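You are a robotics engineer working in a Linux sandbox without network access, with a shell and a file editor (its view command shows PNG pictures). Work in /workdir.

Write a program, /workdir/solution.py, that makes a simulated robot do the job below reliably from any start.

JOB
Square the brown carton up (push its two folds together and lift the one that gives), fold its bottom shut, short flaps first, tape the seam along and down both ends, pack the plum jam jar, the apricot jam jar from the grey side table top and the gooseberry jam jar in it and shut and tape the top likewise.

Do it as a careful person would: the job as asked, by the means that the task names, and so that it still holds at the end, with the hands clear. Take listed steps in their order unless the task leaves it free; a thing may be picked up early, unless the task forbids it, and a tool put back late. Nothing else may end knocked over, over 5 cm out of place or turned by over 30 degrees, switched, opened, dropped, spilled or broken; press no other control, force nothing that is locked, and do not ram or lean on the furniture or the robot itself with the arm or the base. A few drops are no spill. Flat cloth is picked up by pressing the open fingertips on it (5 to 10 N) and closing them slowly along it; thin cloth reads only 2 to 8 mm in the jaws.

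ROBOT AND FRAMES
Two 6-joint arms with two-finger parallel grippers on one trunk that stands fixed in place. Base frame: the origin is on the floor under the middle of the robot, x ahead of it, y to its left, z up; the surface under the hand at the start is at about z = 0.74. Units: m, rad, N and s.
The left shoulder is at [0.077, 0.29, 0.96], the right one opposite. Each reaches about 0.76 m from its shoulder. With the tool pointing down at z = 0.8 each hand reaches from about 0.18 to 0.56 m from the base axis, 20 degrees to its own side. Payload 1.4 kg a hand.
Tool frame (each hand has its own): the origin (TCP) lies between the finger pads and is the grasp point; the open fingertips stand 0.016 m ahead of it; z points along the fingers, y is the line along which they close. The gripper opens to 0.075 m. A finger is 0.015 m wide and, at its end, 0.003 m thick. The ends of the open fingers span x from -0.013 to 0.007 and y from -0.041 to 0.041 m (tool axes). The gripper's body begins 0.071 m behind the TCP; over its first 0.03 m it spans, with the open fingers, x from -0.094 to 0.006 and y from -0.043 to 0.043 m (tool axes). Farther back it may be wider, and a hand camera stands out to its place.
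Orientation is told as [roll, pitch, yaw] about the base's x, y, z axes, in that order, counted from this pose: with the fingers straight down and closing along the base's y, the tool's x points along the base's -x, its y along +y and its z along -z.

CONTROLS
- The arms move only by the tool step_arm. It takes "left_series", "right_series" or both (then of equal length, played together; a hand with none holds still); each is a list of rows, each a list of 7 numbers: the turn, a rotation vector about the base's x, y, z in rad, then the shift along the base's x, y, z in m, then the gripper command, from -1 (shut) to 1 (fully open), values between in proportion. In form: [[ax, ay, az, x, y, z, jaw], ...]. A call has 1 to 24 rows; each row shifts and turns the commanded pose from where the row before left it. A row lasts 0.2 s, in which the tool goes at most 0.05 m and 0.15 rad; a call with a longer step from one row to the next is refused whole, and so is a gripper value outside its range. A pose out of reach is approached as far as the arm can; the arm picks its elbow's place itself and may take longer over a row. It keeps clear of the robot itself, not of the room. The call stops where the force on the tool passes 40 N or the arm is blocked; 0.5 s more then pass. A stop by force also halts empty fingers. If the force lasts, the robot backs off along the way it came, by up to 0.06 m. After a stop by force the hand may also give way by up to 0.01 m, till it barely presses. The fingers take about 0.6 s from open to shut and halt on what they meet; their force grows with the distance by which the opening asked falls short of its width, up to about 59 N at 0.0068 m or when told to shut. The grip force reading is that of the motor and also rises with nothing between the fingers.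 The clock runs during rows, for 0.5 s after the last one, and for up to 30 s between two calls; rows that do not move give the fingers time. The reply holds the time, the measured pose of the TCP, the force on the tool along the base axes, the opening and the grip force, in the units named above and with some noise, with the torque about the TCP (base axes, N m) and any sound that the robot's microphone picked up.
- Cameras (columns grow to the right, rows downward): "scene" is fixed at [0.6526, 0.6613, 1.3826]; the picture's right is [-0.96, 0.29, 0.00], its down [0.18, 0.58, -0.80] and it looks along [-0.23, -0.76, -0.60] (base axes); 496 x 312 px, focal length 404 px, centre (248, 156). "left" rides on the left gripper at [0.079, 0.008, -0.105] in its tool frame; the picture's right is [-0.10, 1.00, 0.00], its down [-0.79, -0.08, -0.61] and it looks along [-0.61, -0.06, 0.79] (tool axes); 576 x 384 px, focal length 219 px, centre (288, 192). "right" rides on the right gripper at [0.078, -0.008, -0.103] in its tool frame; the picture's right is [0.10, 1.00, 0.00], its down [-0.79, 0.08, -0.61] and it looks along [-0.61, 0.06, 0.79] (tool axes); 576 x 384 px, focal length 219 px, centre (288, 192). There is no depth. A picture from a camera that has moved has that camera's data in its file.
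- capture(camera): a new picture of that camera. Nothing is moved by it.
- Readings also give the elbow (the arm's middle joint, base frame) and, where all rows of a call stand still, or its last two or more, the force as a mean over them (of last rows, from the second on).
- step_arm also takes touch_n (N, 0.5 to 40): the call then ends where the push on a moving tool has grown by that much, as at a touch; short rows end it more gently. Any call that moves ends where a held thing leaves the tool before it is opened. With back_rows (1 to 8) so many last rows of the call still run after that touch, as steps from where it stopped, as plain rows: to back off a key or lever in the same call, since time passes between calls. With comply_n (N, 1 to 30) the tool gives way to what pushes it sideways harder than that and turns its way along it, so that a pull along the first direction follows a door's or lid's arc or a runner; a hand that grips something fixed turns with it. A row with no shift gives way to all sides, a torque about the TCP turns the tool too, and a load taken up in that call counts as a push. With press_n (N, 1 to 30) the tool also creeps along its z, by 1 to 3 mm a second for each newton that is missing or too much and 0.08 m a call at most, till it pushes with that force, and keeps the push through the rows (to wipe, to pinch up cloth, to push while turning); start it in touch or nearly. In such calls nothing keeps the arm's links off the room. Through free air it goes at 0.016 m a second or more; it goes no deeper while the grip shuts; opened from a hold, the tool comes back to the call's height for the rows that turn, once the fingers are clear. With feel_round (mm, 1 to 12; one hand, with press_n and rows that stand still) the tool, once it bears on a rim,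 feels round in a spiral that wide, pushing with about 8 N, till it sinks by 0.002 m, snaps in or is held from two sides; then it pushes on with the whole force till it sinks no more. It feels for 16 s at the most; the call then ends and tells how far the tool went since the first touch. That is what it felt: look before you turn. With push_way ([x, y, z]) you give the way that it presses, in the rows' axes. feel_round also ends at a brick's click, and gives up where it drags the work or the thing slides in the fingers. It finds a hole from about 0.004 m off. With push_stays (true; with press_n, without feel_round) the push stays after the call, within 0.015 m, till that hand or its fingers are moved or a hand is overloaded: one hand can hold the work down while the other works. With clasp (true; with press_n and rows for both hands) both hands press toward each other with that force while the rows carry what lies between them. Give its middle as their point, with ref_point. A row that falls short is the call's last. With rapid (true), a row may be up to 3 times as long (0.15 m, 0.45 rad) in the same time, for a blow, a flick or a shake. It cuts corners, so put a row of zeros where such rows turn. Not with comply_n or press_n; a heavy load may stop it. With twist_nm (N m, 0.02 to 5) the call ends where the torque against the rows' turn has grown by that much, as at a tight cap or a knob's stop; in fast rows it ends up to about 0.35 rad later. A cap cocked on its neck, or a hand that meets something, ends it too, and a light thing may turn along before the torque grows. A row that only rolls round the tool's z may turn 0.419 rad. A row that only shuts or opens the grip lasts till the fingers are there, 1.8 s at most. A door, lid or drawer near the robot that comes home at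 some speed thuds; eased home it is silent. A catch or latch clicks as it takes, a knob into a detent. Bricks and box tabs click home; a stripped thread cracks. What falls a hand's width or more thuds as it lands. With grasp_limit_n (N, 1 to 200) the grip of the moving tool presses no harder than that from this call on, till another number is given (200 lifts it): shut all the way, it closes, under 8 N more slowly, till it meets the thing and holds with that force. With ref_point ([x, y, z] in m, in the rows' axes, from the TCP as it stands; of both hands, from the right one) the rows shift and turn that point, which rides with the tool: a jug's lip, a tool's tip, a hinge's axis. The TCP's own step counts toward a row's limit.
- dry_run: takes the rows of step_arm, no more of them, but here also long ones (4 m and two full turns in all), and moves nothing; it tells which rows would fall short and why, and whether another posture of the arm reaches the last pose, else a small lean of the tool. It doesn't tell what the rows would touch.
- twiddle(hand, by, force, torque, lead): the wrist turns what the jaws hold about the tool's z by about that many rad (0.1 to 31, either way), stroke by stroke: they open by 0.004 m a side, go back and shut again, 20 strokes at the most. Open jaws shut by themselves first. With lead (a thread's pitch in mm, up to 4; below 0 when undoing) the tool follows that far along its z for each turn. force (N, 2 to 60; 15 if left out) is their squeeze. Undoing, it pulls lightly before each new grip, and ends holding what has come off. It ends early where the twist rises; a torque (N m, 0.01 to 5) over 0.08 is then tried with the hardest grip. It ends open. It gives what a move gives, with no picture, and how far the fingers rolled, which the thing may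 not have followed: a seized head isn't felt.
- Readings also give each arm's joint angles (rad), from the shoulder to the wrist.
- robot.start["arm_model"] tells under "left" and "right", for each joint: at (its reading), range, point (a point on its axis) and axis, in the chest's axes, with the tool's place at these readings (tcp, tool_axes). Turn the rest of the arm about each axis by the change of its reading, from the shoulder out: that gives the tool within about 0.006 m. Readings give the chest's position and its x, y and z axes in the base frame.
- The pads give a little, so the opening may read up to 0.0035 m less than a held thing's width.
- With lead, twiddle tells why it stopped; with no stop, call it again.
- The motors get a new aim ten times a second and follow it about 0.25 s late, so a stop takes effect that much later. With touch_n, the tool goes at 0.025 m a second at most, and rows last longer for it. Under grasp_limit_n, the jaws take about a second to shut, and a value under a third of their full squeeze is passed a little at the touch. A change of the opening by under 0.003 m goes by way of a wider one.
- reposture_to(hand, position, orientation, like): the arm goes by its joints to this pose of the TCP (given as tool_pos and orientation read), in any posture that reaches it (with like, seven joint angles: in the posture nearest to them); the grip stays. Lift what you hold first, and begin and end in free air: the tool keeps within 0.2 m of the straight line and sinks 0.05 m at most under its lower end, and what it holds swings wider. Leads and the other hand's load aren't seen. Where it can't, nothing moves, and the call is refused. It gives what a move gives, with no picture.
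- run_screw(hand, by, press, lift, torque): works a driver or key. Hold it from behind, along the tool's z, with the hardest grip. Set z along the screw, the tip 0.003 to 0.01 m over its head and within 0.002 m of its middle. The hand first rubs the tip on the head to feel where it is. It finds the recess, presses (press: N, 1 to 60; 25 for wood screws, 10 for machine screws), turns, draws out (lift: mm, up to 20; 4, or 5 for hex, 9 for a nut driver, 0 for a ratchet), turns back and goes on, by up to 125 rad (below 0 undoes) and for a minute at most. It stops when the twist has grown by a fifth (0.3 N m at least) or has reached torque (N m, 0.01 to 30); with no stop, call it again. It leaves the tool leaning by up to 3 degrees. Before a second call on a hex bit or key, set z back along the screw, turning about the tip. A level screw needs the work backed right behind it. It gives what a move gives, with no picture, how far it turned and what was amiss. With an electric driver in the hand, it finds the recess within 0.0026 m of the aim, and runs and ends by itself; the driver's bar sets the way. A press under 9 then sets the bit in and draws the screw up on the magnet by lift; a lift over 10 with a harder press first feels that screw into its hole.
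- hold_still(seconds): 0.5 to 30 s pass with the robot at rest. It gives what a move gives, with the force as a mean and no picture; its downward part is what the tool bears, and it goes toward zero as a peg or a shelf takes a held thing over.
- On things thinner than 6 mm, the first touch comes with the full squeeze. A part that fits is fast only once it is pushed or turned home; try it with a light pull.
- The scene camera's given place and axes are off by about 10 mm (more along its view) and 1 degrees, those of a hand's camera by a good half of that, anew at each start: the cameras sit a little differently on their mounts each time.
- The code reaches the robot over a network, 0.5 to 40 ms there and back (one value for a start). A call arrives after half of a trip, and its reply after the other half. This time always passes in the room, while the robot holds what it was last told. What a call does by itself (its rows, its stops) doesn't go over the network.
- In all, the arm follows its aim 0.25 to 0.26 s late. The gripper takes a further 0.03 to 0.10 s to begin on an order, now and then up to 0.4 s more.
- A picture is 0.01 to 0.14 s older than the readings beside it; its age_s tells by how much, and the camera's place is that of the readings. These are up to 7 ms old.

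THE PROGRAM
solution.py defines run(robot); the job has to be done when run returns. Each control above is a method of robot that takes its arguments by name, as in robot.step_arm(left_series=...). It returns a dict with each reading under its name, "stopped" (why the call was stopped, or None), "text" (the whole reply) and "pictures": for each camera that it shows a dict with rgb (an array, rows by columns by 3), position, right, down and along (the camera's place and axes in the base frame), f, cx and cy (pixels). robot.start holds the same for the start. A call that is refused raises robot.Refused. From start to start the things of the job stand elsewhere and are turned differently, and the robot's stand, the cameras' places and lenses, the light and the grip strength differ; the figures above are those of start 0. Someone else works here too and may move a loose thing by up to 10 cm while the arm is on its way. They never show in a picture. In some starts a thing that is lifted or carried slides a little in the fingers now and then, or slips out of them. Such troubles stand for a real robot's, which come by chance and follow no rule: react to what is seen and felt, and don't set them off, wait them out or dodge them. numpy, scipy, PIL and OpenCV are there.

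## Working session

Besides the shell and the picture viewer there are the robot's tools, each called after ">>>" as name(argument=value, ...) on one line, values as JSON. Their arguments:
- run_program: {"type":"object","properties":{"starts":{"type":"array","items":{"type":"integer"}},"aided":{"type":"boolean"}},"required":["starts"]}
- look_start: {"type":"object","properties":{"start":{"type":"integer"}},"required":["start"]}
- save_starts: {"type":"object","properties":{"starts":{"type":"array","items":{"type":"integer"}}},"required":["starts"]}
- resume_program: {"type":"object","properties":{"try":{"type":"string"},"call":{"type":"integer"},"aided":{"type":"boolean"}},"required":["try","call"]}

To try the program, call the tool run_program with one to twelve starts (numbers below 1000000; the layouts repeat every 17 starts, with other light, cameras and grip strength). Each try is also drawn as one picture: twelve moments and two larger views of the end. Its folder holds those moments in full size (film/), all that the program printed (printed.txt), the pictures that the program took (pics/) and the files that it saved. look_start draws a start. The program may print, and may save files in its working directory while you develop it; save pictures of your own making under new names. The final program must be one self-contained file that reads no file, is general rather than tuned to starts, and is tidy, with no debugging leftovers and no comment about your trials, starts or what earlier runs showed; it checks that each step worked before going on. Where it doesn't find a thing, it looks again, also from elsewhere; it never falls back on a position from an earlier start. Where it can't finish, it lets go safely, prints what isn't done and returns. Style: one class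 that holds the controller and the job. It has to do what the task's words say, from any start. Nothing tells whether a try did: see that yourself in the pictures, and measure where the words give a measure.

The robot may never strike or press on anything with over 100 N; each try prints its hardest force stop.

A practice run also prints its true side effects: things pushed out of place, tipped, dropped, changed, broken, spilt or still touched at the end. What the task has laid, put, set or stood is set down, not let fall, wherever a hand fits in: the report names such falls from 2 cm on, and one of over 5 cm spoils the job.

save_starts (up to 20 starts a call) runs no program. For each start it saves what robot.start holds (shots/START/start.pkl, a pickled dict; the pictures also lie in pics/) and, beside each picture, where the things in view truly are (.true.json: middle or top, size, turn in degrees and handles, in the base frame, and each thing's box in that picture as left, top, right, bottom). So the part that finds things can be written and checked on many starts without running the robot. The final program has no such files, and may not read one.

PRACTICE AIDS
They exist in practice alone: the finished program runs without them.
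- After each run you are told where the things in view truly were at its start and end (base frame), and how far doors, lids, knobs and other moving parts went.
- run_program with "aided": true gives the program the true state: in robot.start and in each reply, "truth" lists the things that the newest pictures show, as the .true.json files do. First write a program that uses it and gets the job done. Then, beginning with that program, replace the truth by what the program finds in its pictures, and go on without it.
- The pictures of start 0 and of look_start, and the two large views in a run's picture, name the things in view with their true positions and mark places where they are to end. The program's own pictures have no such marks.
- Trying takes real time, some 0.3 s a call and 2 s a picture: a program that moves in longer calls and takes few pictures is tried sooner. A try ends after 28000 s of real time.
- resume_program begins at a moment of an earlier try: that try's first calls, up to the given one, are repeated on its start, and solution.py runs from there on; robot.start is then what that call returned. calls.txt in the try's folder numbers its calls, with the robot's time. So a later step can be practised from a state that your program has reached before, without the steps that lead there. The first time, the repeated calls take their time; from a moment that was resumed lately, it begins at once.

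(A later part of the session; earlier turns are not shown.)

```bash
cd /workdir && cat src/b_things.py dev.py off.py
```

```text
# ---------------------------------------------------------------- the carton

LONG, SHORT, DEEP, CARD, FLAP = 0.2, 0.14, 0.096, 0.004, 0.07
FLAT = np.radians(2)
WALLS = ('front', 'left', 'back', 'right')


def carton_panels(opening, flaps=None):
    """Panels by name as (origin, axes, low, high), in the frame of the front wall's outer face:
    x along the wall, y toward the top flaps, z into the carton. Flaps are named by wall and end."""
    rise = SHORT * vec(-np.cos(opening), 0, np.sin(opening))
    corners = [vec(-LONG / 2, 0, CARD), vec(LONG / 2, 0, CARD)]
    corners += [corners[1] + rise, corners[0] + rise]
    panels = {}
    for i, wall in enumerate(WALLS):
        a, b = corners[i], corners[(i + 1) % 4]
        along, half = unit(b - a), np.linalg.norm(b - a) / 2
        inward = vec(-along[2], 0, along[0])
        panels[wall] = ((a + b) / 2, np.column_stack([along, Y, inward]),
                        vec(-half, -DEEP / 2, -CARD), vec(half, DEEP / 2, 0))
        crease, inset = (DEEP / 2 - CARD, 0.004) if i % 2 else (DEEP / 2, 0.003)
        for end, s in (('bottom', -1), ('top', 1)):
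            angle = np.asarray((flaps or {}).get((wall, end), 0.0))[..., None]
            out = s * Y * np.cos(angle) + inward * np.sin(angle)
            face = inward * np.cos(angle) - s * Y * np.sin(angle)
            panels[wall, end] = ((a + b) / 2 + s * crease * Y - inward * CARD / 2, np.stack([along + 0 * out, out, face], -1),
                                 vec(inset - half, 0, -CARD / 2), vec(half - inset, FLAP, CARD / 2))
    return panels


def flat_marks():
    """Points on the rim and the slots of the flat carton's upper layer, with the outward direction at each."""
    def top(u):
        return 2 * CARD + min(LONG / 2 - u, SHORT) * FLAT
    edges = [((-0.24, -0.044), (-0.24, 0.044), -X, False), ((0.1, -0.042), (0.1, 0.042), X, False)]
    for s in (-1, 1):
        edges += [((-0.235, s * 0.118), (-0.045, s * 0.118), s * Y, False),
                  ((-0.237, s * 0.052), (-0.237, s * 0.116), -X, False),
                  ((0.096, s * 0.052), (0.096, s * 0.11), X, False),
                  ((-0.043, s * 0.052), (-0.043, s * 0.116), X, True),
                  ((-0.036, s * 0.052), (-0.036, s * 0.11), -X, True)]
    marks = [((u, v, top(u)), outward, slot) for a, b, outward, slot in edges
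             for u, v in np.linspace(a, b, int(np.linalg.norm(np.subtract(a, b)) / 0.005))]
    return [np.array(column) for column in zip(*marks)]


# ---------------------------------------------------------------- the tape gun

# The gun's axes: x from the handle to the nose, y toward the roll, z up as it lies.
ROLL, ROLLER, ROLLER_RADIUS = vec(0.035, 0.007, 0), vec(0.142, -0.05, 0), 0.012
GUN_BALLS = np.array([(*(ROLL + 0.028 * heading(a)), 0.031) for a in np.arange(6) * np.pi / 3]
                     + [(*(ROLLER + z * UP), 0.014) for z in (-0.016, 0.016)] + [(0.11, -0.04, 0, 0.026)]
                     + [(x, -0.018, 0, 0.019) for x in (-0.138, -0.11, -0.08, -0.05)])


def gun_grip(sense):
    """The grasp point in the gun's axes, and those axes in the tool's, with the nose toward the tool's x or against it."""
    return vec(-0.042 if sense > 0 else -0.065, -0.018, -0.006), np.diag([sense, -sense, -1.0])


def gun_distance(Q):
    return np.minimum.reduce([post_distance(Q, ROLL, 0.055, 0.029), box_distance(Q, vec(-0.153, -0.03, -0.03), vec(0, -0.006, 0.019)),
                              box_distance(Q, vec(0.08, -0.062, -0.03), vec(0.154, -0.02, 0.027))])


# ---------------------------------------------------------------- the jars

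JARS = ('plum', 'apricot', 'gooseberry')
JAR_RADIUS, JAR_HEIGHT = 0.0255, 0.062

# Places in the carton, in the order of packing: along the seam, across it, and the way the hand's camera points.
# They leave one end free, so that its flap can be folded deep.
SLOTS = ((0.068, 0.014, 0.0), (0.0, 0.014, 0.0), (0.041, -0.04, np.pi / 2))


# ---------------------------------------------------------------- pictures

def project(view, P):
    d = (P - view['place']) @ view['axes']
    return d[..., :2] / np.maximum(d[..., 2:], 1e-3) * view['f'] + view['centre']


def rays(view, pixels):
    d = (np.asarray(pixels, float) - view['centre']) / view['f']
    return np.concatenate([d, np.ones(d.shape[:-1] + (1,))], -1) @ view['axes'].T


def onto_level(view, pixels, height):
    d = rays(view, pixels)
    return view['place'] + d * (height - view['place'][2]) / np.minimum(d[..., 2:], -1e-6)


def sample(image, pixels):
    return map_coordinates(image, [pixels[..., 1] - 0.5, pixels[..., 0] - 0.5], order=1, mode='nearest')


def in_sight(view, pixels, border=4):
    """Which pixels lie in the picture and are not covered by the camera's own hand."""
    u, v = pixels[..., 0], pixels[..., 1]
    rows, columns = view['rgb'].shape[:2]
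    seen = (u > border) & (u < columns - border) & (v > border) & (v < rows - border)
    if view['name'] in HANDS:
        spread = np.abs(u - 288) - view['width'] * 750
        seen &= ~((v > 148) & (spread < np.minimum(12 + (v - 148) * 0.85, 115))
                  & ((spread > -14 - (v - 148) * 0.1) | (v > 240)))
    return seen


def edge_normals(view, P, along, outward):
    """Pixels of points on edges, and the unit normals there that point the outward way."""
    pixels = project(view, P)
    normals = unit(project(view, P + 1e-3 * along) - pixels)[:, ::-1] * (-1, 1)
    return pixels, normals * np.sign(np.sum((project(view, P + 1e-3 * outward) - pixels) * normals, 1))[:, None]


def steepest_drop(image, pixels, normals, reach):
    """Where along each normal the image falls most within reach, and by how much."""
    steps = np.arange(-reach - 1.25, reach + 1.26, 0.25)
    profile = sample(image, pixels[:, None] + steps[:, None] * normals[:, None])
    drop = profile[:, :-8] - profile[:, 8:]
    i, k = np.arange(len(drop)), drop[:, 1:-1].argmax(1) + 1
    bend = np.maximum(2 * drop[i, k] - drop[i, k + 1] - drop[i, k - 1], 1e-6)
    shift = steps[k + 4] + np.clip(0.125 * (drop[i, k + 1] - drop[i, k - 1]) / bend, -0.2, 0.2)
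    return pixels + shift[:, None] * normals, drop[i, k]


def softened(residuals, scale):
    """Residuals whose squares grow only slowly beyond scale, so that strays count little."""
    return np.sign(residuals) * np.sqrt(np.log1p((residuals / scale) ** 2))


def fingertip_pixels(views):
    """The two open fingertips, from pictures in which only the background changes."""
    grey = np.percentile([v['rgb'][125:215, 190:386].astype(np.float32).mean(2) for v in views], 70, axis=0)
    grey = cv2.resize(grey, None, fx=8, fy=8, interpolation=cv2.INTER_CUBIC)
    tips = []
    for left in (0, 98):
        part = grey[:, left * 8:(left + 98) * 8]
        level = (np.percentile(part[-100:], 20) + np.median(part[:160])) / 2
        for _ in range(2):
            labels = cv2.connectedComponents((part < level).astype(np.uint8))[1]
            if not labels[-1].any():
                return None
            rows, columns = np.nonzero(labels == np.bincount(labels[-1][labels[-1] > 0]).argmax())
            row = rows.min()
            column = columns[rows < row + 16].mean()
            if row < 40 or not 30 < column < 750:
                return None
            c = int(column)
            level = (np.percentile(part[row + 30:row + 70, c - 20:c + 20], 10)
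                     + np.median(part[row - 40:row - 16, c - 30:c + 30])) / 2
        tips.append((190 + left + (column + 0.5) / 8, 125 + row / 8))
    return np.array(tips)
import glob,pickle,os,sys,time,json
open('/workdir/all.py','w').write(''.join(open(_f).read() for _f in sorted(glob.glob('/workdir/src/*.py'))))
exec(compile(open('/workdir/all.py').read(),'/workdir/all.py','exec'))
LOG=open('log.txt','w',buffering=1)
np.set_printoptions(precision=4,suppress=True,linewidth=170)
def f(v,d=0): return '('+','.join('%.*f'%(d,x+0.) for x in np.round(v,d))+')'
class Spy:
    def __init__(s,robot): s._r=robot; s.start=robot.start; s.Refused=robot.Refused; s.n=0; s.T={}; s.seen=[]; s.note(robot.start)
    def note(s,r):
        if r.get('truth'): s.seen=[t['name'].replace('brown carton ','') for t in r['truth']]; s.T.update(zip(s.seen,r['truth']))
    def __getattr__(s,k):
        def call(**kw):
            r=getattr(s._r,k)(**kw); s.n+=1; s.note(r)
            for l in r['text'].split('\n'):
                if 'out of reach' in l or 'sound' in l or 'heard' in l: print('   [%d] %s'%(s.n,l[:200]))
            if r.get('stopped'): print('   [%d] STOP %s'%(s.n,r['stopped'][:160]))
            return r
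        return call
class Dev(CartonPacker):
    def __init__(s,robot,run=None,call=None):
        spy=Spy(robot); t=robot.start['t']
        if t>0:
            for fn in sorted(glob.glob('/workdir/runs/*/ck_*_%.1f.pkl'%t if run is None else '/workdir/runs/%s*/ck_%d_*.pkl'%(run,call)),reverse=True):
                d,n,T,rp=pickle.load(open(fn,'rb'))
                if np.abs(np.array(rp['right_tool_pos']+rp['left_tool_pos'])-(list(robot.start['right_tool_pos'])+list(robot.start['left_tool_pos']))).max()<(0.0015 if run is None else 0.02): break
            else: raise RuntimeError('no checkpoint')
            s.jars={}; s.__dict__.update(d); s.robot=spy; spy.n=n; spy.T={**T,**spy.T}; s.reply=robot.start; s.obstacles={}; s.rebuild()
        else: super().__init__(spy)
    def send(s,goals):
        try: super().send(goals)
        except Unfinished:
            for h in goals: print('      gaps',h,{n:int(g*1000) for n,g in s.gaps(h,s.joints(h),other=s.joints(OTHER[h])).items() if g<0.05},f(s.joints(h),2))
            raise
    def choose(s,what,hand,p,R,cost,width=0.0,enough=0.02,**o):
        sc,i=s.best(hand,p,R,cost,width,enough,**o)
        if i is None:
            q=s.posture(hand,p,np.broadcast_to(R,p.shape+(3,))); m=joint_margin(q); ok=np.nonzero(m.min(1)>0.03)[0]
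            print('  no choice',hand,'feasible per column',(m>0.03).sum(0),'all',len(ok),'of',len(m))
            if len(ok):
                ok=ok[::len(ok)//300+1]; g=s.gaps(hand,q[ok],width=width,**o); k=np.minimum.reduce(list(g.values())).min(1).argmax()
                print('   best room',{n:f(x[k]*1000) for n,x in g.items() if x[k].min()<0.005})
            else:
                k=m.min(1).argmax(); print('   best',f(m[k],2),f(q[k,m[k].argmin()],2))
            raise Unfinished(what+' is out of reach')
        return i
    def route(s,hand,goal,width,ignore=()):
        r=super().route(hand,goal,width,ignore)
        if r is None:
            for q in (s.aim[hand],goal): print('   no route',hand,f(true_pose(hand,q,s.errors[hand])[0],3),f(q,2),{n:int(g*1000) for n,g in s.gaps(hand,q,width,ignore).items() if g<0.04})
        return r
    def rebuild(s): s.truth_obstacles()
    def ck(s,name):
        s.stay(1)
        d={k:v for k,v in s.__dict__.items() if k not in ('robot','reply','obstacles')}
        pickle.dump((d,s.robot.n,s.robot.T,{k:list(s.reply[k]) for k in ('right_tool_pos','left_tool_pos')}),open('ck_%d_%.1f.pkl'%(s.robot.n,s.reply['t']),'wb')); print('CK',name,'call',s.robot.n)
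    def truth_obstacles(s):
        T=s.robot.T
        for n,t in T.items():
            if 'jar' in n and (n in s.robot.seen or n.split()[0] not in s.jars): s.note_jar(n.split()[0],s.cal(t['centre'])-0.031*UP)
        for n,p in s.jars.items(): s.note_jar(n,p)
        if not any(s.held.values()):
            if 'red tape gun' in s.robot.seen or ('red tape gun' in T and getattr(s,'gun',None) is None): s.note_gun(*s.truth_gun())
            elif getattr(s,'gun',None) is not None: s.note_gun(*s.gun)
        if 'carton leaflet' in T:
            t=T['carton leaflet']
            def leaf(P,c=vec(*t['centre'][:2],.74),M=turn(UP*np.radians(t['yaw']))):
                Q=(P-c)@M; return np.maximum.reduce([np.abs(Q[...,0])-0.21,Q[...,2]-0.265,-(Q[...,1]+0.0965)*0.855+Q[...,2]*0.519])
            s.obstacles['leaflet']=leaf; M=turn(UP*np.radians(t['yaw']+180)); s.table=vec(*t['centre'][:2],.74),M,vec(-0.44,-0.1),vec(0.9 if t['yaw']<-100 else 0.42,0.47)
    def truth_flat(s):
        t=s.robot.T['inside']; u=heading(np.radians(t['yaw']+180)); v=np.cross(u,UP)
        return vec(*t['top'][:2],.74)+0.042*v,np.column_stack([u,v,UP])
    def loc(s,p): return (p-s.origin)@s.axes
    def show(s,*hands,pt=None):
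        o='[%d]'%s.robot.n; pt0=pt
        for h in hands:
            pt=s.working_point(h) if pt0 is None else pt0
            p,R=s.pose(h); a,Ra=s.aimed(h)
            o+=' |%s tip%s e%s r%.0f F%s w%.1f'%(h[0],f(s.loc(p+R@pt)*1000,1),f((p+R@pt-a-Ra@pt)@s.axes*1000,1),np.linalg.norm(rotvec(R@Ra.T))*57.3,f(s.exerted(h,pt)@s.axes,1),s.width(h)*1000)
        print(o)
    def state(s):
        T=s.robot.T; o=' '.join('%s%s:%d'%(n[0],n.split()[1][0],T[n]['now']) for n in sorted(s.robot.seen) if 'now' in T[n] and abs(T[n]['now'])>1.5 and not n.startswith(('back wall','right wall')))
        t=T.get('brown carton',{}); print('    ',o,'| F',f((s.loc(s.cal(t.get('centre',(0,0,0))))-(0,0,0.002))*1000),t.get('yaw'),t.get('tilt'),'' if 'brown carton' in s.robot.seen else 'old')
    def begin(s):
        s.truth_obstacles(); s.origin,s.axes=s.truth_flat(); t0=time.time(); views=[]
        s.obstacles['air']=lambda P:P[...,2]-0.8
        s.park('left')
        for h in ('right','left'):
            views+=s.survey(h,8); s.park(h)
        del s.obstacles['air']; t1=time.time(); o,a=s.truth_flat()
        n=s.calibrate(views); print('calib',f(n),'time %.0f %.0f'%(t1-t0,time.time()-t1),'shift',f((s.origin-o)*1000,1),f(rotvec(s.axes@a.T)*1000))
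        for h in HANDS: print(h,f(s.errors[h]*1000))
        s.gauge=(s.axes@a.T,s.origin-s.axes@a.T@o)
    gauge=(np.eye(3),np.zeros(3))
    def cal(s,p): return s.gauge[0]@np.array(p,float)+s.gauge[1]
    def refind_jar(s,name,hand):
        old=s.jars[name]; s.look(hand); t=s.robot.T[name+' jam jar']; s.note_jar(name,s.cal(t['centre'])-0.031*UP); print('     jar',name,f((s.jars[name]-old)*1000),t.get('tilt'),t['name'] in s.robot.seen); return np.linalg.norm(s.jars[name]-old)
    def truth_carton(s):
        """Carton pose, opening and flaps from the newest true state."""
        T=s.robot.T; names=[n for n in s.robot.seen if n.endswith(('flap','wall')) or n=='brown carton']
        key=lambda n:'front' if n=='brown carton' else n.split()[0] if n.endswith('wall') else tuple(n.split()[:2])
        for n in names:
            if n.endswith('flap'): s.flaps[key(n)]=np.radians(T[n]['now'])
            if n.endswith('wall'): s.opening=np.radians(180-T[n]['now'] if 'back' in n else T[n]['now'])
        P=carton_panels(s.opening,s.flaps); a=[];b=[]
        for n in names:
            o,A,lo,hi=P[key(n)]; a.append(o+A@(lo+hi)/2); b.append(s.cal(T[n]['centre']))
        a,b=np.array(a),np.array(b); U,S,V=np.linalg.svd((b-b.mean(0)).T@(a-a.mean(0))); M=U@np.diag([1,1,-np.linalg.det(U@V)])@V
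        o=b.mean(0)-M@a.mean(0); print('     truth',len(a),'res %.1f'%(np.abs(a@M.T+o-b).max()*1000),'moved',f((o-s.origin)*1000),f(rotvec(M@s.axes.T)*57.3,1),'open %.1f'%np.degrees(s.opening),' '.join('%s%s:%d'%(k[0][0],k[1][0],np.degrees(x)) for k,x in s.flaps.items() if abs(x)>0.03))
        s.origin,s.axes=o,M
    def spy(s,cam='scene'):
        keep=s.origin,s.axes,s.opening,dict(s.flaps); s.look(cam); s.truth_carton(); print('        middle',f(s.middle()*1000),'y',f(s.axes[:,1],2)); s.origin,s.axes,s.opening,s.flaps=keep
    def truth_gun(s):
        t=s.robot.T['red tape gun']; g=getattr(s,'gauge',(np.eye(3),0)); return g[0]@vec(*t['centre'])+g[1],g[0]@turn(UP*np.radians(t['yaw']))
    def gunstate(s):
        t=s.robot.T['red tape gun']; print('     gun',f(np.array(t['centre'])*1000),t['yaw'],t['tilt'],t.get('handles'),'' if 'red tape gun' in s.robot.seen else 'old')
    def give(s,h):
        return (solve_arm(h,*s.sent[h])-s.joints(h))
    def peek(s,h,target,want,dist=(0.16,0.26)):
        P,R,q=s.viewpoints(h,target,dist,count=30000,steep=-0.1)
        d=unit(P+R@s.mount[h][0]-target); i=(d@unit(want)).argmax(); print('peek from',f(d[i],2))
        s.travel(h,P[i],R[i]); return s.look(h)
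class Taper:
    def __init__(t,s,*a): t.s=s; t.top,t.way=a or s.seam(); t.B=np.column_stack([t.way,np.cross(UP,t.way),UP]); t.a=1.68
    def rep(t,tag):
        s=t.s; p,R=s.pose('right'); q=p+R@s.held['right']['point']-t.top; F=s.exerted('right'); pl,Rl=s.pose('left'); X=R@s.held['right']['axes'][:,0]@t.B
        print('[%d]'%s.robot.n,tag,'roller',f(q@t.B*1000,1),'a %.0f'%np.degrees(np.arctan2(-X[2],-X[0])),'F',f(F@t.B,1),'left',f((pl+Rl@TIP-t.top)@t.B*1000),f(s.exerted('left')@t.B,1))
    def to(t,x,z,F=None,step=0.005,a=None,rest=0):
        s=t.s; t.a=t.a if a is None else np.radians(a)
        s.go(right=[s.gun_pose(t.top+x*t.way+z*UP,t.way,t.a)],step=step,swing=0.05,pushes=None if F is None else {'right':F[0]*t.way+F[1]*UP},rest=rest); t.rep('%d %d'%(x*1000,z*1000))
from dev import *
class Mock:
    """Ideal kinematic robot."""
    class Refused(Exception): pass
    def __init__(s,start):
        s.start=start; s.r={k:v for k,v in start.items() if k not in ('truth',)}; s.r.update(text='',stopped=None); s.log=[]
        s.P={h:(np.array(start[h+'_tool_pos'],float),Rotation.from_euler('xyz',start[h+'_orientation']).as_matrix()@np.diag([-1.,1,-1])) for h in HANDS}
    def step_arm(s,**k):
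        s.r=dict(s.r)
        for h in HANDS:
            rows=k.get(h+'_series',[])
            for row in rows:
                p,R=s.P[h]; s.P[h]=(p+row[3:6],turn(np.array(row[:3]))@R); s.r[h+'_width']=(row[6]+1)*0.0375
            if rows: n=len(rows)
            s.r[h+'_tool_pos']=s.P[h][0]; s.r[h+'_orientation']=Rotation.from_matrix(s.P[h][1]@np.diag([-1.,1,-1])).as_euler('xyz')
        s.r['t']+=0.2*n+0.5
        return s.r
    def hold_still(s,seconds): s.r['t']+=seconds; return s.r
def load(run,call):
    fn=glob.glob('/workdir/runs/%s*/ck_%d_*.pkl'%(run,call))[0]
    d,n,T,rp=pickle.load(open(fn,'rb'))
    s=Dev.__new__(Dev); s.jars={}; s.__dict__.update(d); st={'t':float(fn.split('_')[-1][:-4]),'text':''}
    for h in HANDS:
        p,R=s.sent[h]; st[h+'_tool_pos']=p; st[h+'_orientation']=Rotation.from_matrix(R@np.diag([-1.,1,-1])).as_euler('xyz'); st[h+'_width']=(s.jaw[h]+1)*0.0375
    s.robot=Spy(Mock(st)); s.robot.T=T; s.robot.n=n; s.reply=st; s.obstacles={}; s.rebuild()
    s.refind_jar=lambda *a:0; s.width=lambda h:0.05 if s.jaw[h]==-1 and getattr(s,'fake',1) and sys._getframe(1).f_code.co_name=='take_jar' else s.reply[h+'_width']; s.spy=lambda *a:None; s.look=lambda *a:None; s.truth_carton=lambda:None; s.state=lambda:None; s.show=lambda *a,**k:None; s.ck=lambda n:None; s.settle=lambda *a,**k:None; s.gunstate=lambda:None; s.peek=lambda *a:None; Taper.rep=lambda *a:None
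    return s
```

```bash
cd /workdir && cat src/a_geometry.py src/d_carton.py src/g_jars.py
```

```text
import re
from itertools import product

import cv2
import numpy as np
from scipy.ndimage import map_coordinates
from scipy.optimize import least_squares
from scipy.spatial.transform import Rotation

TABLE = 0.74
X, Y, UP = np.eye(3)
HANDS = ('left', 'right')
SIDE = {'left': -1.0, 'right': 1.0}
OTHER = {'left': 'right', 'right': 'left'}


def vec(*values):
    return np.array(values, float)


def unit(v):
    v = np.asarray(v, float)
    return v / (np.linalg.norm(v, axis=-1, keepdims=True) + 1e-12)


def turn(vector):
    return Rotation.from_rotvec(np.reshape(vector, (-1, 3))).as_matrix().reshape(np.shape(vector) + (3,))


def rotvec(R):
    return Rotation.from_matrix(R).as_rotvec()


def heading(angle):
    return vec(np.cos(angle), np.sin(angle), 0)


def bearing(v):
    return np.arctan2(v[..., 1], v[..., 0])


def spin(R, v):
    """Apply one or many rotations to one or many vectors."""
    return np.einsum('...ij,...j->...i', R, v)


def frame(z, x=None, y=None):
    """Axes with the given z and with x or y as near as can be to the given one."""
    z = unit(z)
    if x is None:
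        x = np.cross(y, z)
    x = unit(x - z * np.sum(x * z, -1, keepdims=True))
    return np.stack(np.broadcast_arrays(x, np.cross(z, x), z), -1)


def leaning(azimuth, tilt, roll):
    """Tool axes for fingers that lean by tilt from straight down toward azimuth."""
    azimuth, tilt, roll = (a[..., None] for a in np.broadcast_arrays(azimuth, tilt, roll))
    e = np.cos(azimuth) * X + np.sin(azimuth) * Y
    z, x = e * np.sin(tilt) - UP * np.cos(tilt), -e * np.cos(tilt) - UP * np.sin(tilt)
    return frame(z, x=x * np.cos(roll) + np.cross(z, x) * np.sin(roll))


def grid(*axes):
    return [a.ravel() for a in np.meshgrid(*axes, indexing='ij')]


# ---------------------------------------------------------------- the arms

UPPER, FORE, BEND, KNUCKLE = 0.264, 0.25224, 0.24017, 0.0739
WRIST_TO_TCP = vec(0.044, 0, 0.1663)
LIMITS = np.array([[-2.583, 3.019], [-1.536, 2.059], [0.035, 3.054],
                   [-1.536, 1.536], [0.035, 3.107], [-2.059, 2.059]])
STIFFNESS = vec(80, 80, 80, 10, 10, 10)
FRICTION = vec(0.003, 0.006, 0.004, 0.005, 0.004, 0.004)
TIP = vec(-0.003, 0, 0.016)
PADS_APART = 0.026


def jaw_for(width):
    return width / 0.0375 - 1


def shoulder(hand):
    return vec(0.06, -0.3 * SIDE[hand], 0.96)


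def chain(hand, q):
    """TCP, tool axes, a point on each joint's axis and the axes, for any number of postures."""
    side = SIDE[hand]
    a = [q[..., i, None] for i in range(6)]
    out = np.cos(side * a[0]) * X + np.sin(side * a[0]) * Y
    across = np.cos(side * a[0]) * Y - np.sin(side * a[0]) * X
    fore, pitch = a[1] + a[2] - BEND, a[1] + a[2] + a[3] - np.pi / 2
    ahead = np.cos(pitch) * out - np.sin(pitch) * UP
    under = -np.sin(pitch) * out - np.cos(pitch) * UP
    root = shoulder(hand) + 0.02 * out
    elbow = root + UPPER * (np.sin(a[1]) * out + np.cos(a[1]) * UP)
    knuckle = elbow + FORE * (np.sin(fore) * out + np.cos(fore) * UP)
    wrist = knuckle + KNUCKLE * ahead
    z = np.sin(a[4]) * ahead + side * np.cos(a[4]) * across
    beside = np.sin(a[4]) * across - side * np.cos(a[4]) * ahead
    c, s = np.cos(side * a[5]), np.sin(side * a[5])
    R = np.stack([c * under + s * beside, c * beside - s * under, z], -1)
    points = np.stack([root - 0.02 * out, root, elbow, knuckle, wrist, wrist], -2)
    axes = np.stack([side * UP + 0 * out, across, across, across, side * under, side * z], -2)
    return wrist + R @ WRIST_TO_TCP, R, points, axes


def solve_arm(hand, p, R):
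    """Joint angles for any number of tool poses; an elbow bent too little marks one out of reach."""
    side = SIDE[hand]
    w = p - R @ WRIST_TO_TCP - shoulder(hand)
    yaw = np.arctan2(w[..., 1], w[..., 0])
    c, s = np.cos(yaw)[..., None], np.sin(yaw)[..., None]
    out, across = c * X + s * Y, c * Y - s * X
    x, z = R[..., 0], R[..., 2]
    pitch = np.arctan2(-z[..., 2] + 0 * yaw, np.sum(z * out, -1))
    under = -np.sin(pitch)[..., None] * out - np.cos(pitch)[..., None] * UP
    roll = np.arctan2(np.sum(np.cross(under, x) * z, -1), np.sum(under * x, -1))
    r = np.hypot(w[..., 0], w[..., 1]) - 0.02 - KNUCKLE * np.cos(pitch)
    height = w[..., 2] + KNUCKLE * np.sin(pitch)
    bend = np.arccos(np.clip((r * r + height ** 2 - UPPER ** 2 - FORE ** 2) / (2 * UPPER * FORE), -1, 1))
    lean = np.arctan2(r, height) - np.arctan2(FORE * np.sin(bend), UPPER + FORE * np.cos(bend))
    swing = np.arccos(np.clip(side * np.sum(z * across, -1), -1, 1))
    return np.stack([side * yaw, lean, bend + BEND, pitch + np.pi / 2 - lean - bend - BEND, swing, side * roll], -1)


def joint_margin(q):
    """How far (rad) a posture is from the joints' ends and from a stretched elbow."""
    return np.minimum(np.minimum(q - LIMITS[:, 0], LIMITS[:, 1] - q).min(-1), q[..., 2] - BEND - 0.35)


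def eased(hand, p, R, by=0.25):
    """Upright tool axes tilted away from the shoulder, which the wrist needs when the hand is high."""
    return turn(by * R[..., 2, 2:] ** 4 * unit(np.cross(p - shoulder(hand), UP))) @ R


def joint_torque(hand, q, force, point):
    """Torques with which the joints exert a force at a point given in tool axes."""
    p, R, points, axes = chain(hand, q)
    lever = (p + spin(R, point))[..., None, :] - points
    return np.sum(np.cross(axes, lever) * np.asarray(force)[..., None, :], -1)


def weight_torque(hand, q):
    """Torques with which the joints bear the arm's own weight."""
    p, R, points, axes = chain(hand, q)
    middles = [(points[..., i, :] + points[..., i + 1, :]) / 2 for i in (1, 2, 3, 4)] + [p + R @ vec(-0.035, 0, -0.1)]
    torque = np.zeros(q.shape)
    for i, (mass, middle) in enumerate(zip((1.2, 0.9, 0.45, 0.4, 0.6), middles)):
        lever = middle[..., None, :] - points[..., :i + 2, :]
        torque[..., :i + 2] += 9.81 * mass * np.cross(axes[..., :i + 2, :], lever)[..., 2]
    return torque


# An arm's errors: joint zeros, camera shift and turn, give under weight, base shift and turn, focal length.
ERROR_MEAN = np.r_[np.zeros(12), 0.001, 0.0015, 0.009, 0.0, np.zeros(7)]
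ERROR_SPREAD = np.r_[[0.04] * 6, [0.007] * 3, [0.01] * 3, 0.001, 0.002, 0.006, 0.015, [0.005] * 3, [0.01] * 3, 0.01]


def true_pose(hand, q, errors):
    """Where the tool truly is when the joints read q."""
    p, R = chain(hand, q + errors[:6] - np.r_[0, errors[12:16], 0] * weight_torque(hand, q))[:2]
    base = turn(errors[19:22])
    return shoulder(hand) + errors[16:19] + (p - shoulder(hand)) @ base.T, base @ R


def readings_for(hand, p, R, errors):
    """What the joints read when the tool truly is at p, R."""
    base = turn(errors[19:22])
    q = solve_arm(hand, shoulder(hand) + (p - shoulder(hand) - errors[16:19]) @ base, base.T @ R) - errors[:6]
    return q + np.r_[0, errors[12:16], 0] * weight_torque(hand, q)


def hand_balls(hand, width):
    """Balls (x, y, z, radius in tool axes) that fill the hand, all but its fingertips."""
    balls = []
    for s in (-1, 1):
        for x, z, r in ((-0.001, -0.02, 0.005), (-0.018, -0.02, 0.005), (-0.002, -0.04, 0.007), (-0.004, -0.06, 0.01),
                        (-0.033, -0.048, 0.009), (-0.058, -0.064, 0.009), (-0.082, -0.07, 0.009)):
            balls.append((x, s * (width / 2 + r), z, r))
        for x in (-0.005, -0.044, -0.083):
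            balls.append((x, s * max(0.034, width / 2 + 0.012), -0.086, 0.013))
    balls += [(x, 0, -0.086, 0.014) for x in (-0.005, -0.083)]
    balls += [(-0.044, 0, z, 0.032) for z in (-0.105, -0.135, -0.166)]
    balls += [(0.079, -0.008 * SIDE[hand], -0.104, 0.02), (0.045, 0, -0.12, 0.01), (0.01, 0, -0.125, 0.01)]
    return np.array(balls)


def box_distance(P, low, high):
    d = np.maximum(low - P, P - high)
    return np.linalg.norm(np.maximum(d, 0), axis=-1) + np.minimum(d.max(-1), 0)


def post_distance(P, middle, radius, top):
    d = np.stack([np.linalg.norm(P[..., :2] - middle[:2], axis=-1) - radius, P[..., 2] - top], -1)
    return np.linalg.norm(np.maximum(d, 0), axis=-1) + np.minimum(d.max(-1), 0)

    # ------------------------------------------------------------ squaring and turning the carton

    def at(self, *local):
        return self.origin + self.axes @ vec(*local)

    def square_up(self, hold=20):
        """Hold the lower layer by its flap, lift the free fold and push it toward the other one till past square."""
        u, v = self.axes[:, 0], self.axes[:, 1]
        azimuth, tilt, roll = grid(bearing(v) + np.arange(-0.5, 0.51, 0.05), np.arange(0.5, 1.2, 0.05), (-np.pi / 2, np.pi / 2))
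        R = leaning(azimuth, tilt, roll)
        edge = self.at(-0.02, -0.114, 0.0115) - 0.01 * np.abs(R[:, :, 0] @ v)[:, None] * v - R @ TIP
        pin = edge[:, None] + np.array([0.03 * UP - 0.008 * v, -0.008 * v, 0.002 * v, 0.005 * v - 0.004 * UP])
        i = self.choose('the lower flap', 'left', pin[:, :3], R[:, None], np.abs(azimuth - bearing(v)) + np.abs(tilt - 0.9),
                        tips=False, ignore=['carton', 'arm'], enough=0.003)
        pin = [(p, R[i]) for p in pin[i]]

        angles = np.radians([6, 12, 20, 30, 45, 60, 75, 90, 105, 120, 135])
        radii = np.interp(angles, np.radians([20, 60]), [0.135, 0.122])
        arc = np.stack([-LONG / 2 - radii * np.cos(angles) - CARD * np.sin(angles), 0 * angles,
                        CARD + radii * np.sin(angles) - CARD * np.cos(angles)], 1)
        arc = np.vstack([(-0.249, 0, 0.035), (-0.249, 0, 0.002), (-0.236, 0, 0.002), arc])
        azimuth, tilt, roll, across = grid(bearing(u) + np.arange(-0.6, 0.61, 0.1), np.arange(0.3, 1.0, 0.05),
                                           (-np.pi / 2, np.pi / 2), np.arange(-0.035, 0.036, 0.01))
        R = leaning(azimuth, tilt, roll)
        tip = TIP - np.sign(R[:, 2, 1, None]) * Y * 0.0315
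        offset = across[:, None] * v - 0.01 * np.abs(R[:, :, 0] @ u)[:, None] * u - spin(R, tip)
        hook = self.origin + arc @ self.axes.T + offset[:, None]
        cost = 0.5 * np.abs(azimuth - bearing(u)) + np.abs(tilt - 0.7) + 5 * np.abs(across + 0.02)
        i = self.choose('the free fold', 'right', hook, R[:, None], cost, width=0.06, tips=False, ignore=['carton'], enough=0.025,
                        other=self.posture('left', *pin[-1]))
        hook = [(p, R[i]) for p in hook[i]]; show=lambda:self.show('right',pt=tip[i])
        self.travel('right', *hook[0], jaw=0.6)
        self.travel('left', *pin[0], jaw=-1.0)
        self.go(left=pin[1:2], right=hook[1:2], step=0.008)
        self.settle(*HANDS, within=0.0007)
        self.go(left=pin[2:], step=0.002)
        self.stay(3, pushes={'left': -6 * UP})
        self.go(right=hook[2:3], step=0.003)
        self.stay(3, pushes={'right': 3 * u}); show()
        self.go(right=hook[3:5], step=0.004); show()
        self.go(right=hook[5:8], step=0.006, pushes={'right': 1.5 * u}); show()
        self.go(right=hook[8:], step=0.01, pushes={'right': 1.5 * (u - UP)}); show(); self.look('scene'); self.state()
        self.robot.hold_still(seconds=hold)
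        self.go(right=hook[-2:9:-1], step=0.015, pushes={'right': np.zeros(3)})
        self.shift('right', -0.04 * u + 0.02 * UP)
        self.shift('left', -0.03 * v + 0.02 * UP, step=0.008, pushes={'left': np.zeros(3)})
        self.opening = np.pi / 2

    def middle(self):
        return self.at(-SHORT / 2 * np.cos(self.opening), 0, CARD + SHORT / 2 * np.sin(self.opening))

    def panel(self, name):
        """Middle of a flap's crease (or of a wall), and the directions along, outward and to its inner face."""
        origin, axes = carton_panels(self.opening, self.flaps)[name][:2]
        return self.at(*origin), self.axes @ axes

    def corners(self):
        panels = carton_panels(self.opening, self.flaps).values()
        local = np.vstack([origin + np.transpose(grid(*zip(low, high))) @ axes.T for origin, axes, low, high in panels])
        return self.origin + local @ self.axes.T

    def flap_grips(self, hand, name):
        """Poses at which the fingers can pinch a flap by its edge, and their costs."""
        crease, axes = self.panel(name)
        along, out, inner = axes.T
        askew, flip, aside = (a[:, None] for a in grid(np.arange(-0.9, 0.91, 0.1), (-1, 1), (-0.03, 0, 0.03)))
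        p, R = crease + 0.055 * out + aside * along, frame(np.tan(askew) * along - out, y=flip * inner)
        shape = hand_balls(hand, 0.056)
        free = (self.carton_distance(p[:, None] + shape[:, :3] @ np.swapaxes(R, 1, 2)) - shape[:, 3]).min(1) > 0.003
        return p[free], R[free], (0.5 * np.abs(askew) + 3 * np.abs(aside))[free, 0]

    def carry_carton(self, end, spot, direction):
        """Take the carton by a flap of one end and stand it with that end up, at a spot, its long side in a direction."""
        middle, corners = self.middle(), self.corners()
        out = self.axes[:, 1] * (1 if end == 'top' else -1)
        rise = np.arccos(np.clip(out[2], -1, 1)) * unit(np.cross(out, UP))
        risen = vec(0, 0.25, 0.5, 0.75, 1, 1, 1)[:, None]
        lift = vec(0, 0.012, 0.025, 0.03, 0.03, 0.02, 0) * (1 if out[2] < 0.7 else 0.5)
        nearest = (direction - bearing(turn(rise) @ self.axes[:, 0]) + np.pi / 2) % np.pi - np.pi / 2
        plans = []
        for yaw, moved in product((nearest, nearest - np.sign(nearest) * np.pi), (vec(0, 0, 0, 0.2, 0.6, 1, 1), vec(0, 0.1, 0.4, 0.7, 0.9, 1, 1))):
            M = turn(moved[:, None] * yaw * UP) @ turn(risen * rise)
            swung = (corners - middle) @ np.swapaxes(M, 1, 2)
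            centres = middle + moved[:, None] * (vec(*spot[:2], 0) - middle)
            centres[:, 2] = TABLE + lift - swung[..., 2].min(1)
            squeeze = min([0.015] + [distance(centres[1:, None] + swung[1:]).min() for distance in self.obstacles.values()])
            for hand, wall in product(HANDS, WALLS):
                p, R, cost = self.flap_grips(hand, (wall, end))
                places, turns = centres + spin(M, p[:, None] - middle), M @ R[:, None]
                ends = places[:, [0, -1]] - 0.042 * turns[:, [0, -1]][..., 2]
                backed = eased(hand, ends, turns[:, [0, -1]])
                places = np.concatenate([ends[:, :1], places, ends[:, 1:]], 1)
                turns = np.concatenate([backed[:, :1], turns, backed[:, 1:]], 1)
                score, i = self.best(hand, places, turns, cost + 0.2 * abs(yaw) + 0.4 * (wall in WALLS[1::2]) - 30 * squeeze, 0.05,
                                     ignore=['carton', 'arm'])
                if i is not None:
                    plans.append((score, hand, list(zip(places[i], turns[i])), M[-1], centres[-1], (wall, yaw, moved[2], cost[i], squeeze)))
        if not plans:
            raise Unfinished('no flap to carry the carton by is in reach')
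        score, hand, path, M, centre, why = max(plans, key=lambda plan: plan[0]); print('carry',hand,'%.2f'%score,why[0],f(np.array(why[1:]),3))
        self.park(OTHER[hand])
        self.travel(hand, *path[0], jaw=0.5)
        self.go(**{hand: path[1:2]}, step=0.01)
        self.stay(6, jaws={hand: -1.0})
        self.go(**{hand: path[2:-2]}, step=0.012, swing=0.06)
        self.go(**{hand: path[-2:-1]}, step=0.005)
        self.stay(5, jaws={hand: 0.5})
        self.go(**{hand: path[-1:]}, step=0.01)
        self.origin, self.axes = centre + M @ (self.origin - middle), M @ self.axes

    def turn_over(self):
        """Lift the carton between two fingertips on its long sides, below and beside its centre of gravity,
        so that it swings most of the way round, and roll it down onto its bottom."""
        top, way = self.seam()
        across, spot = np.cross(way, UP), vec(*top[:2], TABLE)
        stages = np.array([(0.04, 0.046, 0.018), (0.04, 0.046, 0), (0.065, 0.202, 0), (0.065, 0.186, 0), (0.015, 0.181, 0),
                           (-0.04, 0.155, 0), (-0.045, 0.122, 0), (-0.045, 0.122, 0.022)])
        pivots = spot + stages[:, :1] * way + stages[:, 1:2] * UP
        paths, other, toward = {}, None, {'left': -across, 'right': across}
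        for hand in HANDS:
            R = leaning(*grid(np.arange(-np.pi, np.pi, 0.15), np.arange(0.5, 1.5, 0.1), np.arange(-np.pi, np.pi, np.pi / 6)))
            shape = hand_balls(hand, 0)
            R = R[(((shape[:, :3] - TIP) @ np.swapaxes(R, 1, 2)) @ toward[hand] + shape[:, 3]).max(1) < -0.004]
            off = SHORT / 2 + CARD + 0.008 * np.abs(R[:, None, :, 0] @ across) + stages[:, 2]
            p = pivots - off[..., None] * toward[hand] - (R @ TIP)[:, None]
            i = self.choose('a long wall', hand, p, R[:, None], np.abs(R[:, :, 2] @ toward[hand] - 0.75) + 2 * np.abs(np.abs(R[:, :, 0] @ across) - 0.3),
                            ignore=['carton'] + ['arm'] * (other is None), other=other)
            paths[hand], other = [(place, R[i]) for place in p[i]], self.posture(hand, p[i], R[i] + 0 * p[i][..., None]); print('tip',hand,f(R[i,:,2]@np.column_stack([way,across,UP]),2),f(R[i,:,1]@np.column_stack([way,across,UP]),2))
        for hand in HANDS:
            self.travel(hand, *paths[hand][0], jaw=-1.0)
        self.go(**{h: paths[h][1:2] for h in HANDS}, step=0.006)
        self.settle(*HANDS, within=0.003, tries=2)
        self.stay(4, pushes={h: 4 * toward[h] for h in HANDS}); self.show(*HANDS)
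        self.go(**{h: paths[h][2:3] for h in HANDS}, step=0.008, rest=5); self.show(*HANDS); self.spy('left')
        self.go(**{h: paths[h][3:-1] for h in HANDS}, step=0.006, rest=1); self.show(*HANDS); self.spy('left')
        self.stay(2, pushes={h: np.zeros(3) for h in HANDS})
        self.go(**{h: paths[h][-1:] for h in HANDS}, step=0.008)
        M = turn(np.pi * across)
        self.origin, self.axes = spot + M @ (self.origin - top), M @ self.axes

    # ------------------------------------------------------------ the jars

    def note_jar(self, name, foot):
        self.jars[name] = foot
        self.obstacles[name] = lambda P: post_distance(P, foot, JAR_RADIUS, foot[2] + JAR_HEIGHT)

    def jar_grips(self, hand, feet, tilt, height):
        """Poses over and round jars at some feet, with level jaws: the number of the foot, places, axes and cost."""
        k, askew = grid(np.arange(len(feet)), np.arange(-0.9, 0.91, 0.3) * (1 if tilt else 2))
        R = leaning(bearing(feet[k] - shoulder(hand)) + askew, tilt, 0)
        return k, feet[k, None] + (height + vec(0.055, 0))[:, None] * UP, R[:, None], 0.2 * np.abs(askew)

    def plan_take(self, hand, name, tilt, height):
        _, p, R, cost = self.jar_grips(hand, self.jars[name][None], tilt, height)
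        score, i = self.best(hand, p, R, cost, 0.075, 0.012, ignore=[name, 'arm'])
        return score, None if i is None else (p[i], R[i, 0])

    def take_jar(self, hand, name, tilt, height):
        """Go for a jar, make sure from above that it still stands there, and lift it."""
        for _ in range(3):
            take = self.plan_take(hand, name, tilt, height)[1]
            if take is None:
                break
            self.travel(hand, take[0][0], take[1], jaw=1.0)
            if self.refind_jar(name, hand) < 0.012:
                break
        take = self.plan_take(hand, name, tilt, height)[1]
        if take is None:
            raise Slipped(f'the {name} jar has been moved')
        (above, around), R = take
        self.travel(hand, above, R)
        self.go(**{hand: [(around, R)]}, step=0.012)
        self.settle(hand, within=0.002)
        self.stay(5, jaws={hand: -1.0}); self.show(hand)
        if abs(self.width(hand) - 0.05) > 0.004:
            self.go(**{hand: [(around, R), (above, R)]}, jaws={hand: 1.0})
            raise Slipped(f'the fingers missed the {name} jar')
        middle = (JAR_HEIGHT / 2 - height) * R[2]
        self.held[hand] = {'weight': 1.0, 'middle': middle, 'point': -height * R[2], 'balls': np.array([(*middle, 0.036)])}
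        del self.obstacles[name]
        self.go(**{hand: [(above, R)]}, step=0.012); self.show(hand)

    def release_jar(self, hand, name, foot, width):
        self.held[hand] = None
        self.stay(2, jaws={hand: -1.0}); self.show(hand)
        self.stay(3, jaws={hand: jaw_for(width)})
        self.note_jar(name, foot)

    def move_jar(self, name, spots, costs):
        """Stand a jar on the best of some spots."""
        plans = []
        for hand, (tilt, height) in product(HANDS, ((0.0, 0.045), (0.4, 0.043), (0.7, 0.04), (0.9, 0.04), (1.05, 0.043))):
            score, take = self.plan_take(hand, name, tilt, height)
            if take:
                k, p, R, cost = self.jar_grips(hand, spots, tilt, height)
                more, i = self.best(hand, p, R, cost + costs[k], 0.075, ignore=[name, 'arm'])
                if i is not None:
                    plans.append((score + more - 0.3 * tilt, hand, tilt, height, spots[k[i]], p[i], R[i, 0]))
        if not plans:
            raise Unfinished(f'the {name} jar is out of reach')
        score, hand, tilt, height, spot, (above, around), R = max(plans, key=lambda plan: plan[0]); print('move',name,hand,tilt,f(self.jars[name],3),f(spot,3),'%.2f'%score)
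        self.park(OTHER[hand])
        self.take_jar(hand, name, tilt, height)
        self.travel(hand, above, R, pace=0.07)
        self.go(**{hand: [(around, R)]}, step=0.008)
        self.release_jar(hand, name, spot, 0.075)
        self.go(**{hand: [(above, R)]})

    def free_spots(self, name):
        """Places on the table where a jar has room."""
        origin, axes, low, high = self.table
        spots = origin + np.transpose(grid(*(np.arange(a + 0.05, b - 0.05, 0.025) for a, b in zip(low, high)), [0.0])) @ axes.T
        middles = spots + 0.03 * UP
        room = [distance(middles) for other, distance in self.obstacles.items() if other != name] + [self.carton_distance(middles)]
        return spots[np.min(room, 0) > 0.055]

    def plan_packing(self, slot):
        """How high to hold a jar, and poses that take it over the flaps and down into its slot."""
        (top, way), (along, aside, facing) = self.seam(), slot
        across = np.cross(way, UP)
        foot = vec(*top[:2], TABLE + 2 * CARD) + along * way + aside * across
        inside = foot + 0.3 * (vec(*top[:2], foot[2]) + 0.02 * way - foot)
        height, ease, askew = grid((0.056, 0.061, 0.066), (0.1, 0.2, 0.3), (-0.1, 0, 0.1))
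        feet = np.array([inside + 0.177 * UP, inside + 0.13 * UP, inside + 0.09 * UP, foot + 0.045 * UP, foot])
        R = frame(-UP, x=turn((facing + askew)[:, None] * UP) @ way)[:, None]
        R = eased('right', feet, R, (ease[:, None] * vec(1, 0.4, 0, 0, 0))[..., None])
        p = feet + height[:, None, None] * R[..., 2] * -1
        i = self.choose('the inside of the carton', 'right', p, R, 30 * height + ease + np.abs(askew), 0.06, 0.008, ignore=['arm'])
        return height[i], list(zip(p[i], R[i])), foot

    def pack_jar(self, name, slot):
        height, path, foot = self.plan_packing(slot); print('pack',name,height)
        if self.plan_take('right', name, 0.0, height)[1] is None:
            spots = self.free_spots(name)
            reach = np.linalg.norm((spots - shoulder('right'))[:, :2], axis=1)
            spots = spots[(reach > 0.28) & (reach < 0.47)]
            tight = np.min([distance(spots + 0.03 * UP) for distance in (*self.obstacles.values(), self.carton_distance)], 0)
            self.move_jar(name, spots, np.linalg.norm(spots - self.jars[name], axis=1) - 12 * np.minimum(tight, 0.1))
        self.park('left')
        self.take_jar('right', name, 0.0, height)
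        self.travel('right', *path[0], pace=0.07)
        self.settle('right', within=0.002)
        self.go(right=path[1:-1], step=0.01)
        self.settle('right', within=0.0015); self.show('right')
        self.go(right=path[-1:], step=0.007)
        self.release_jar('right', name, foot, 0.06)
        self.go(right=path[-2:0:-1], step=0.015)
```

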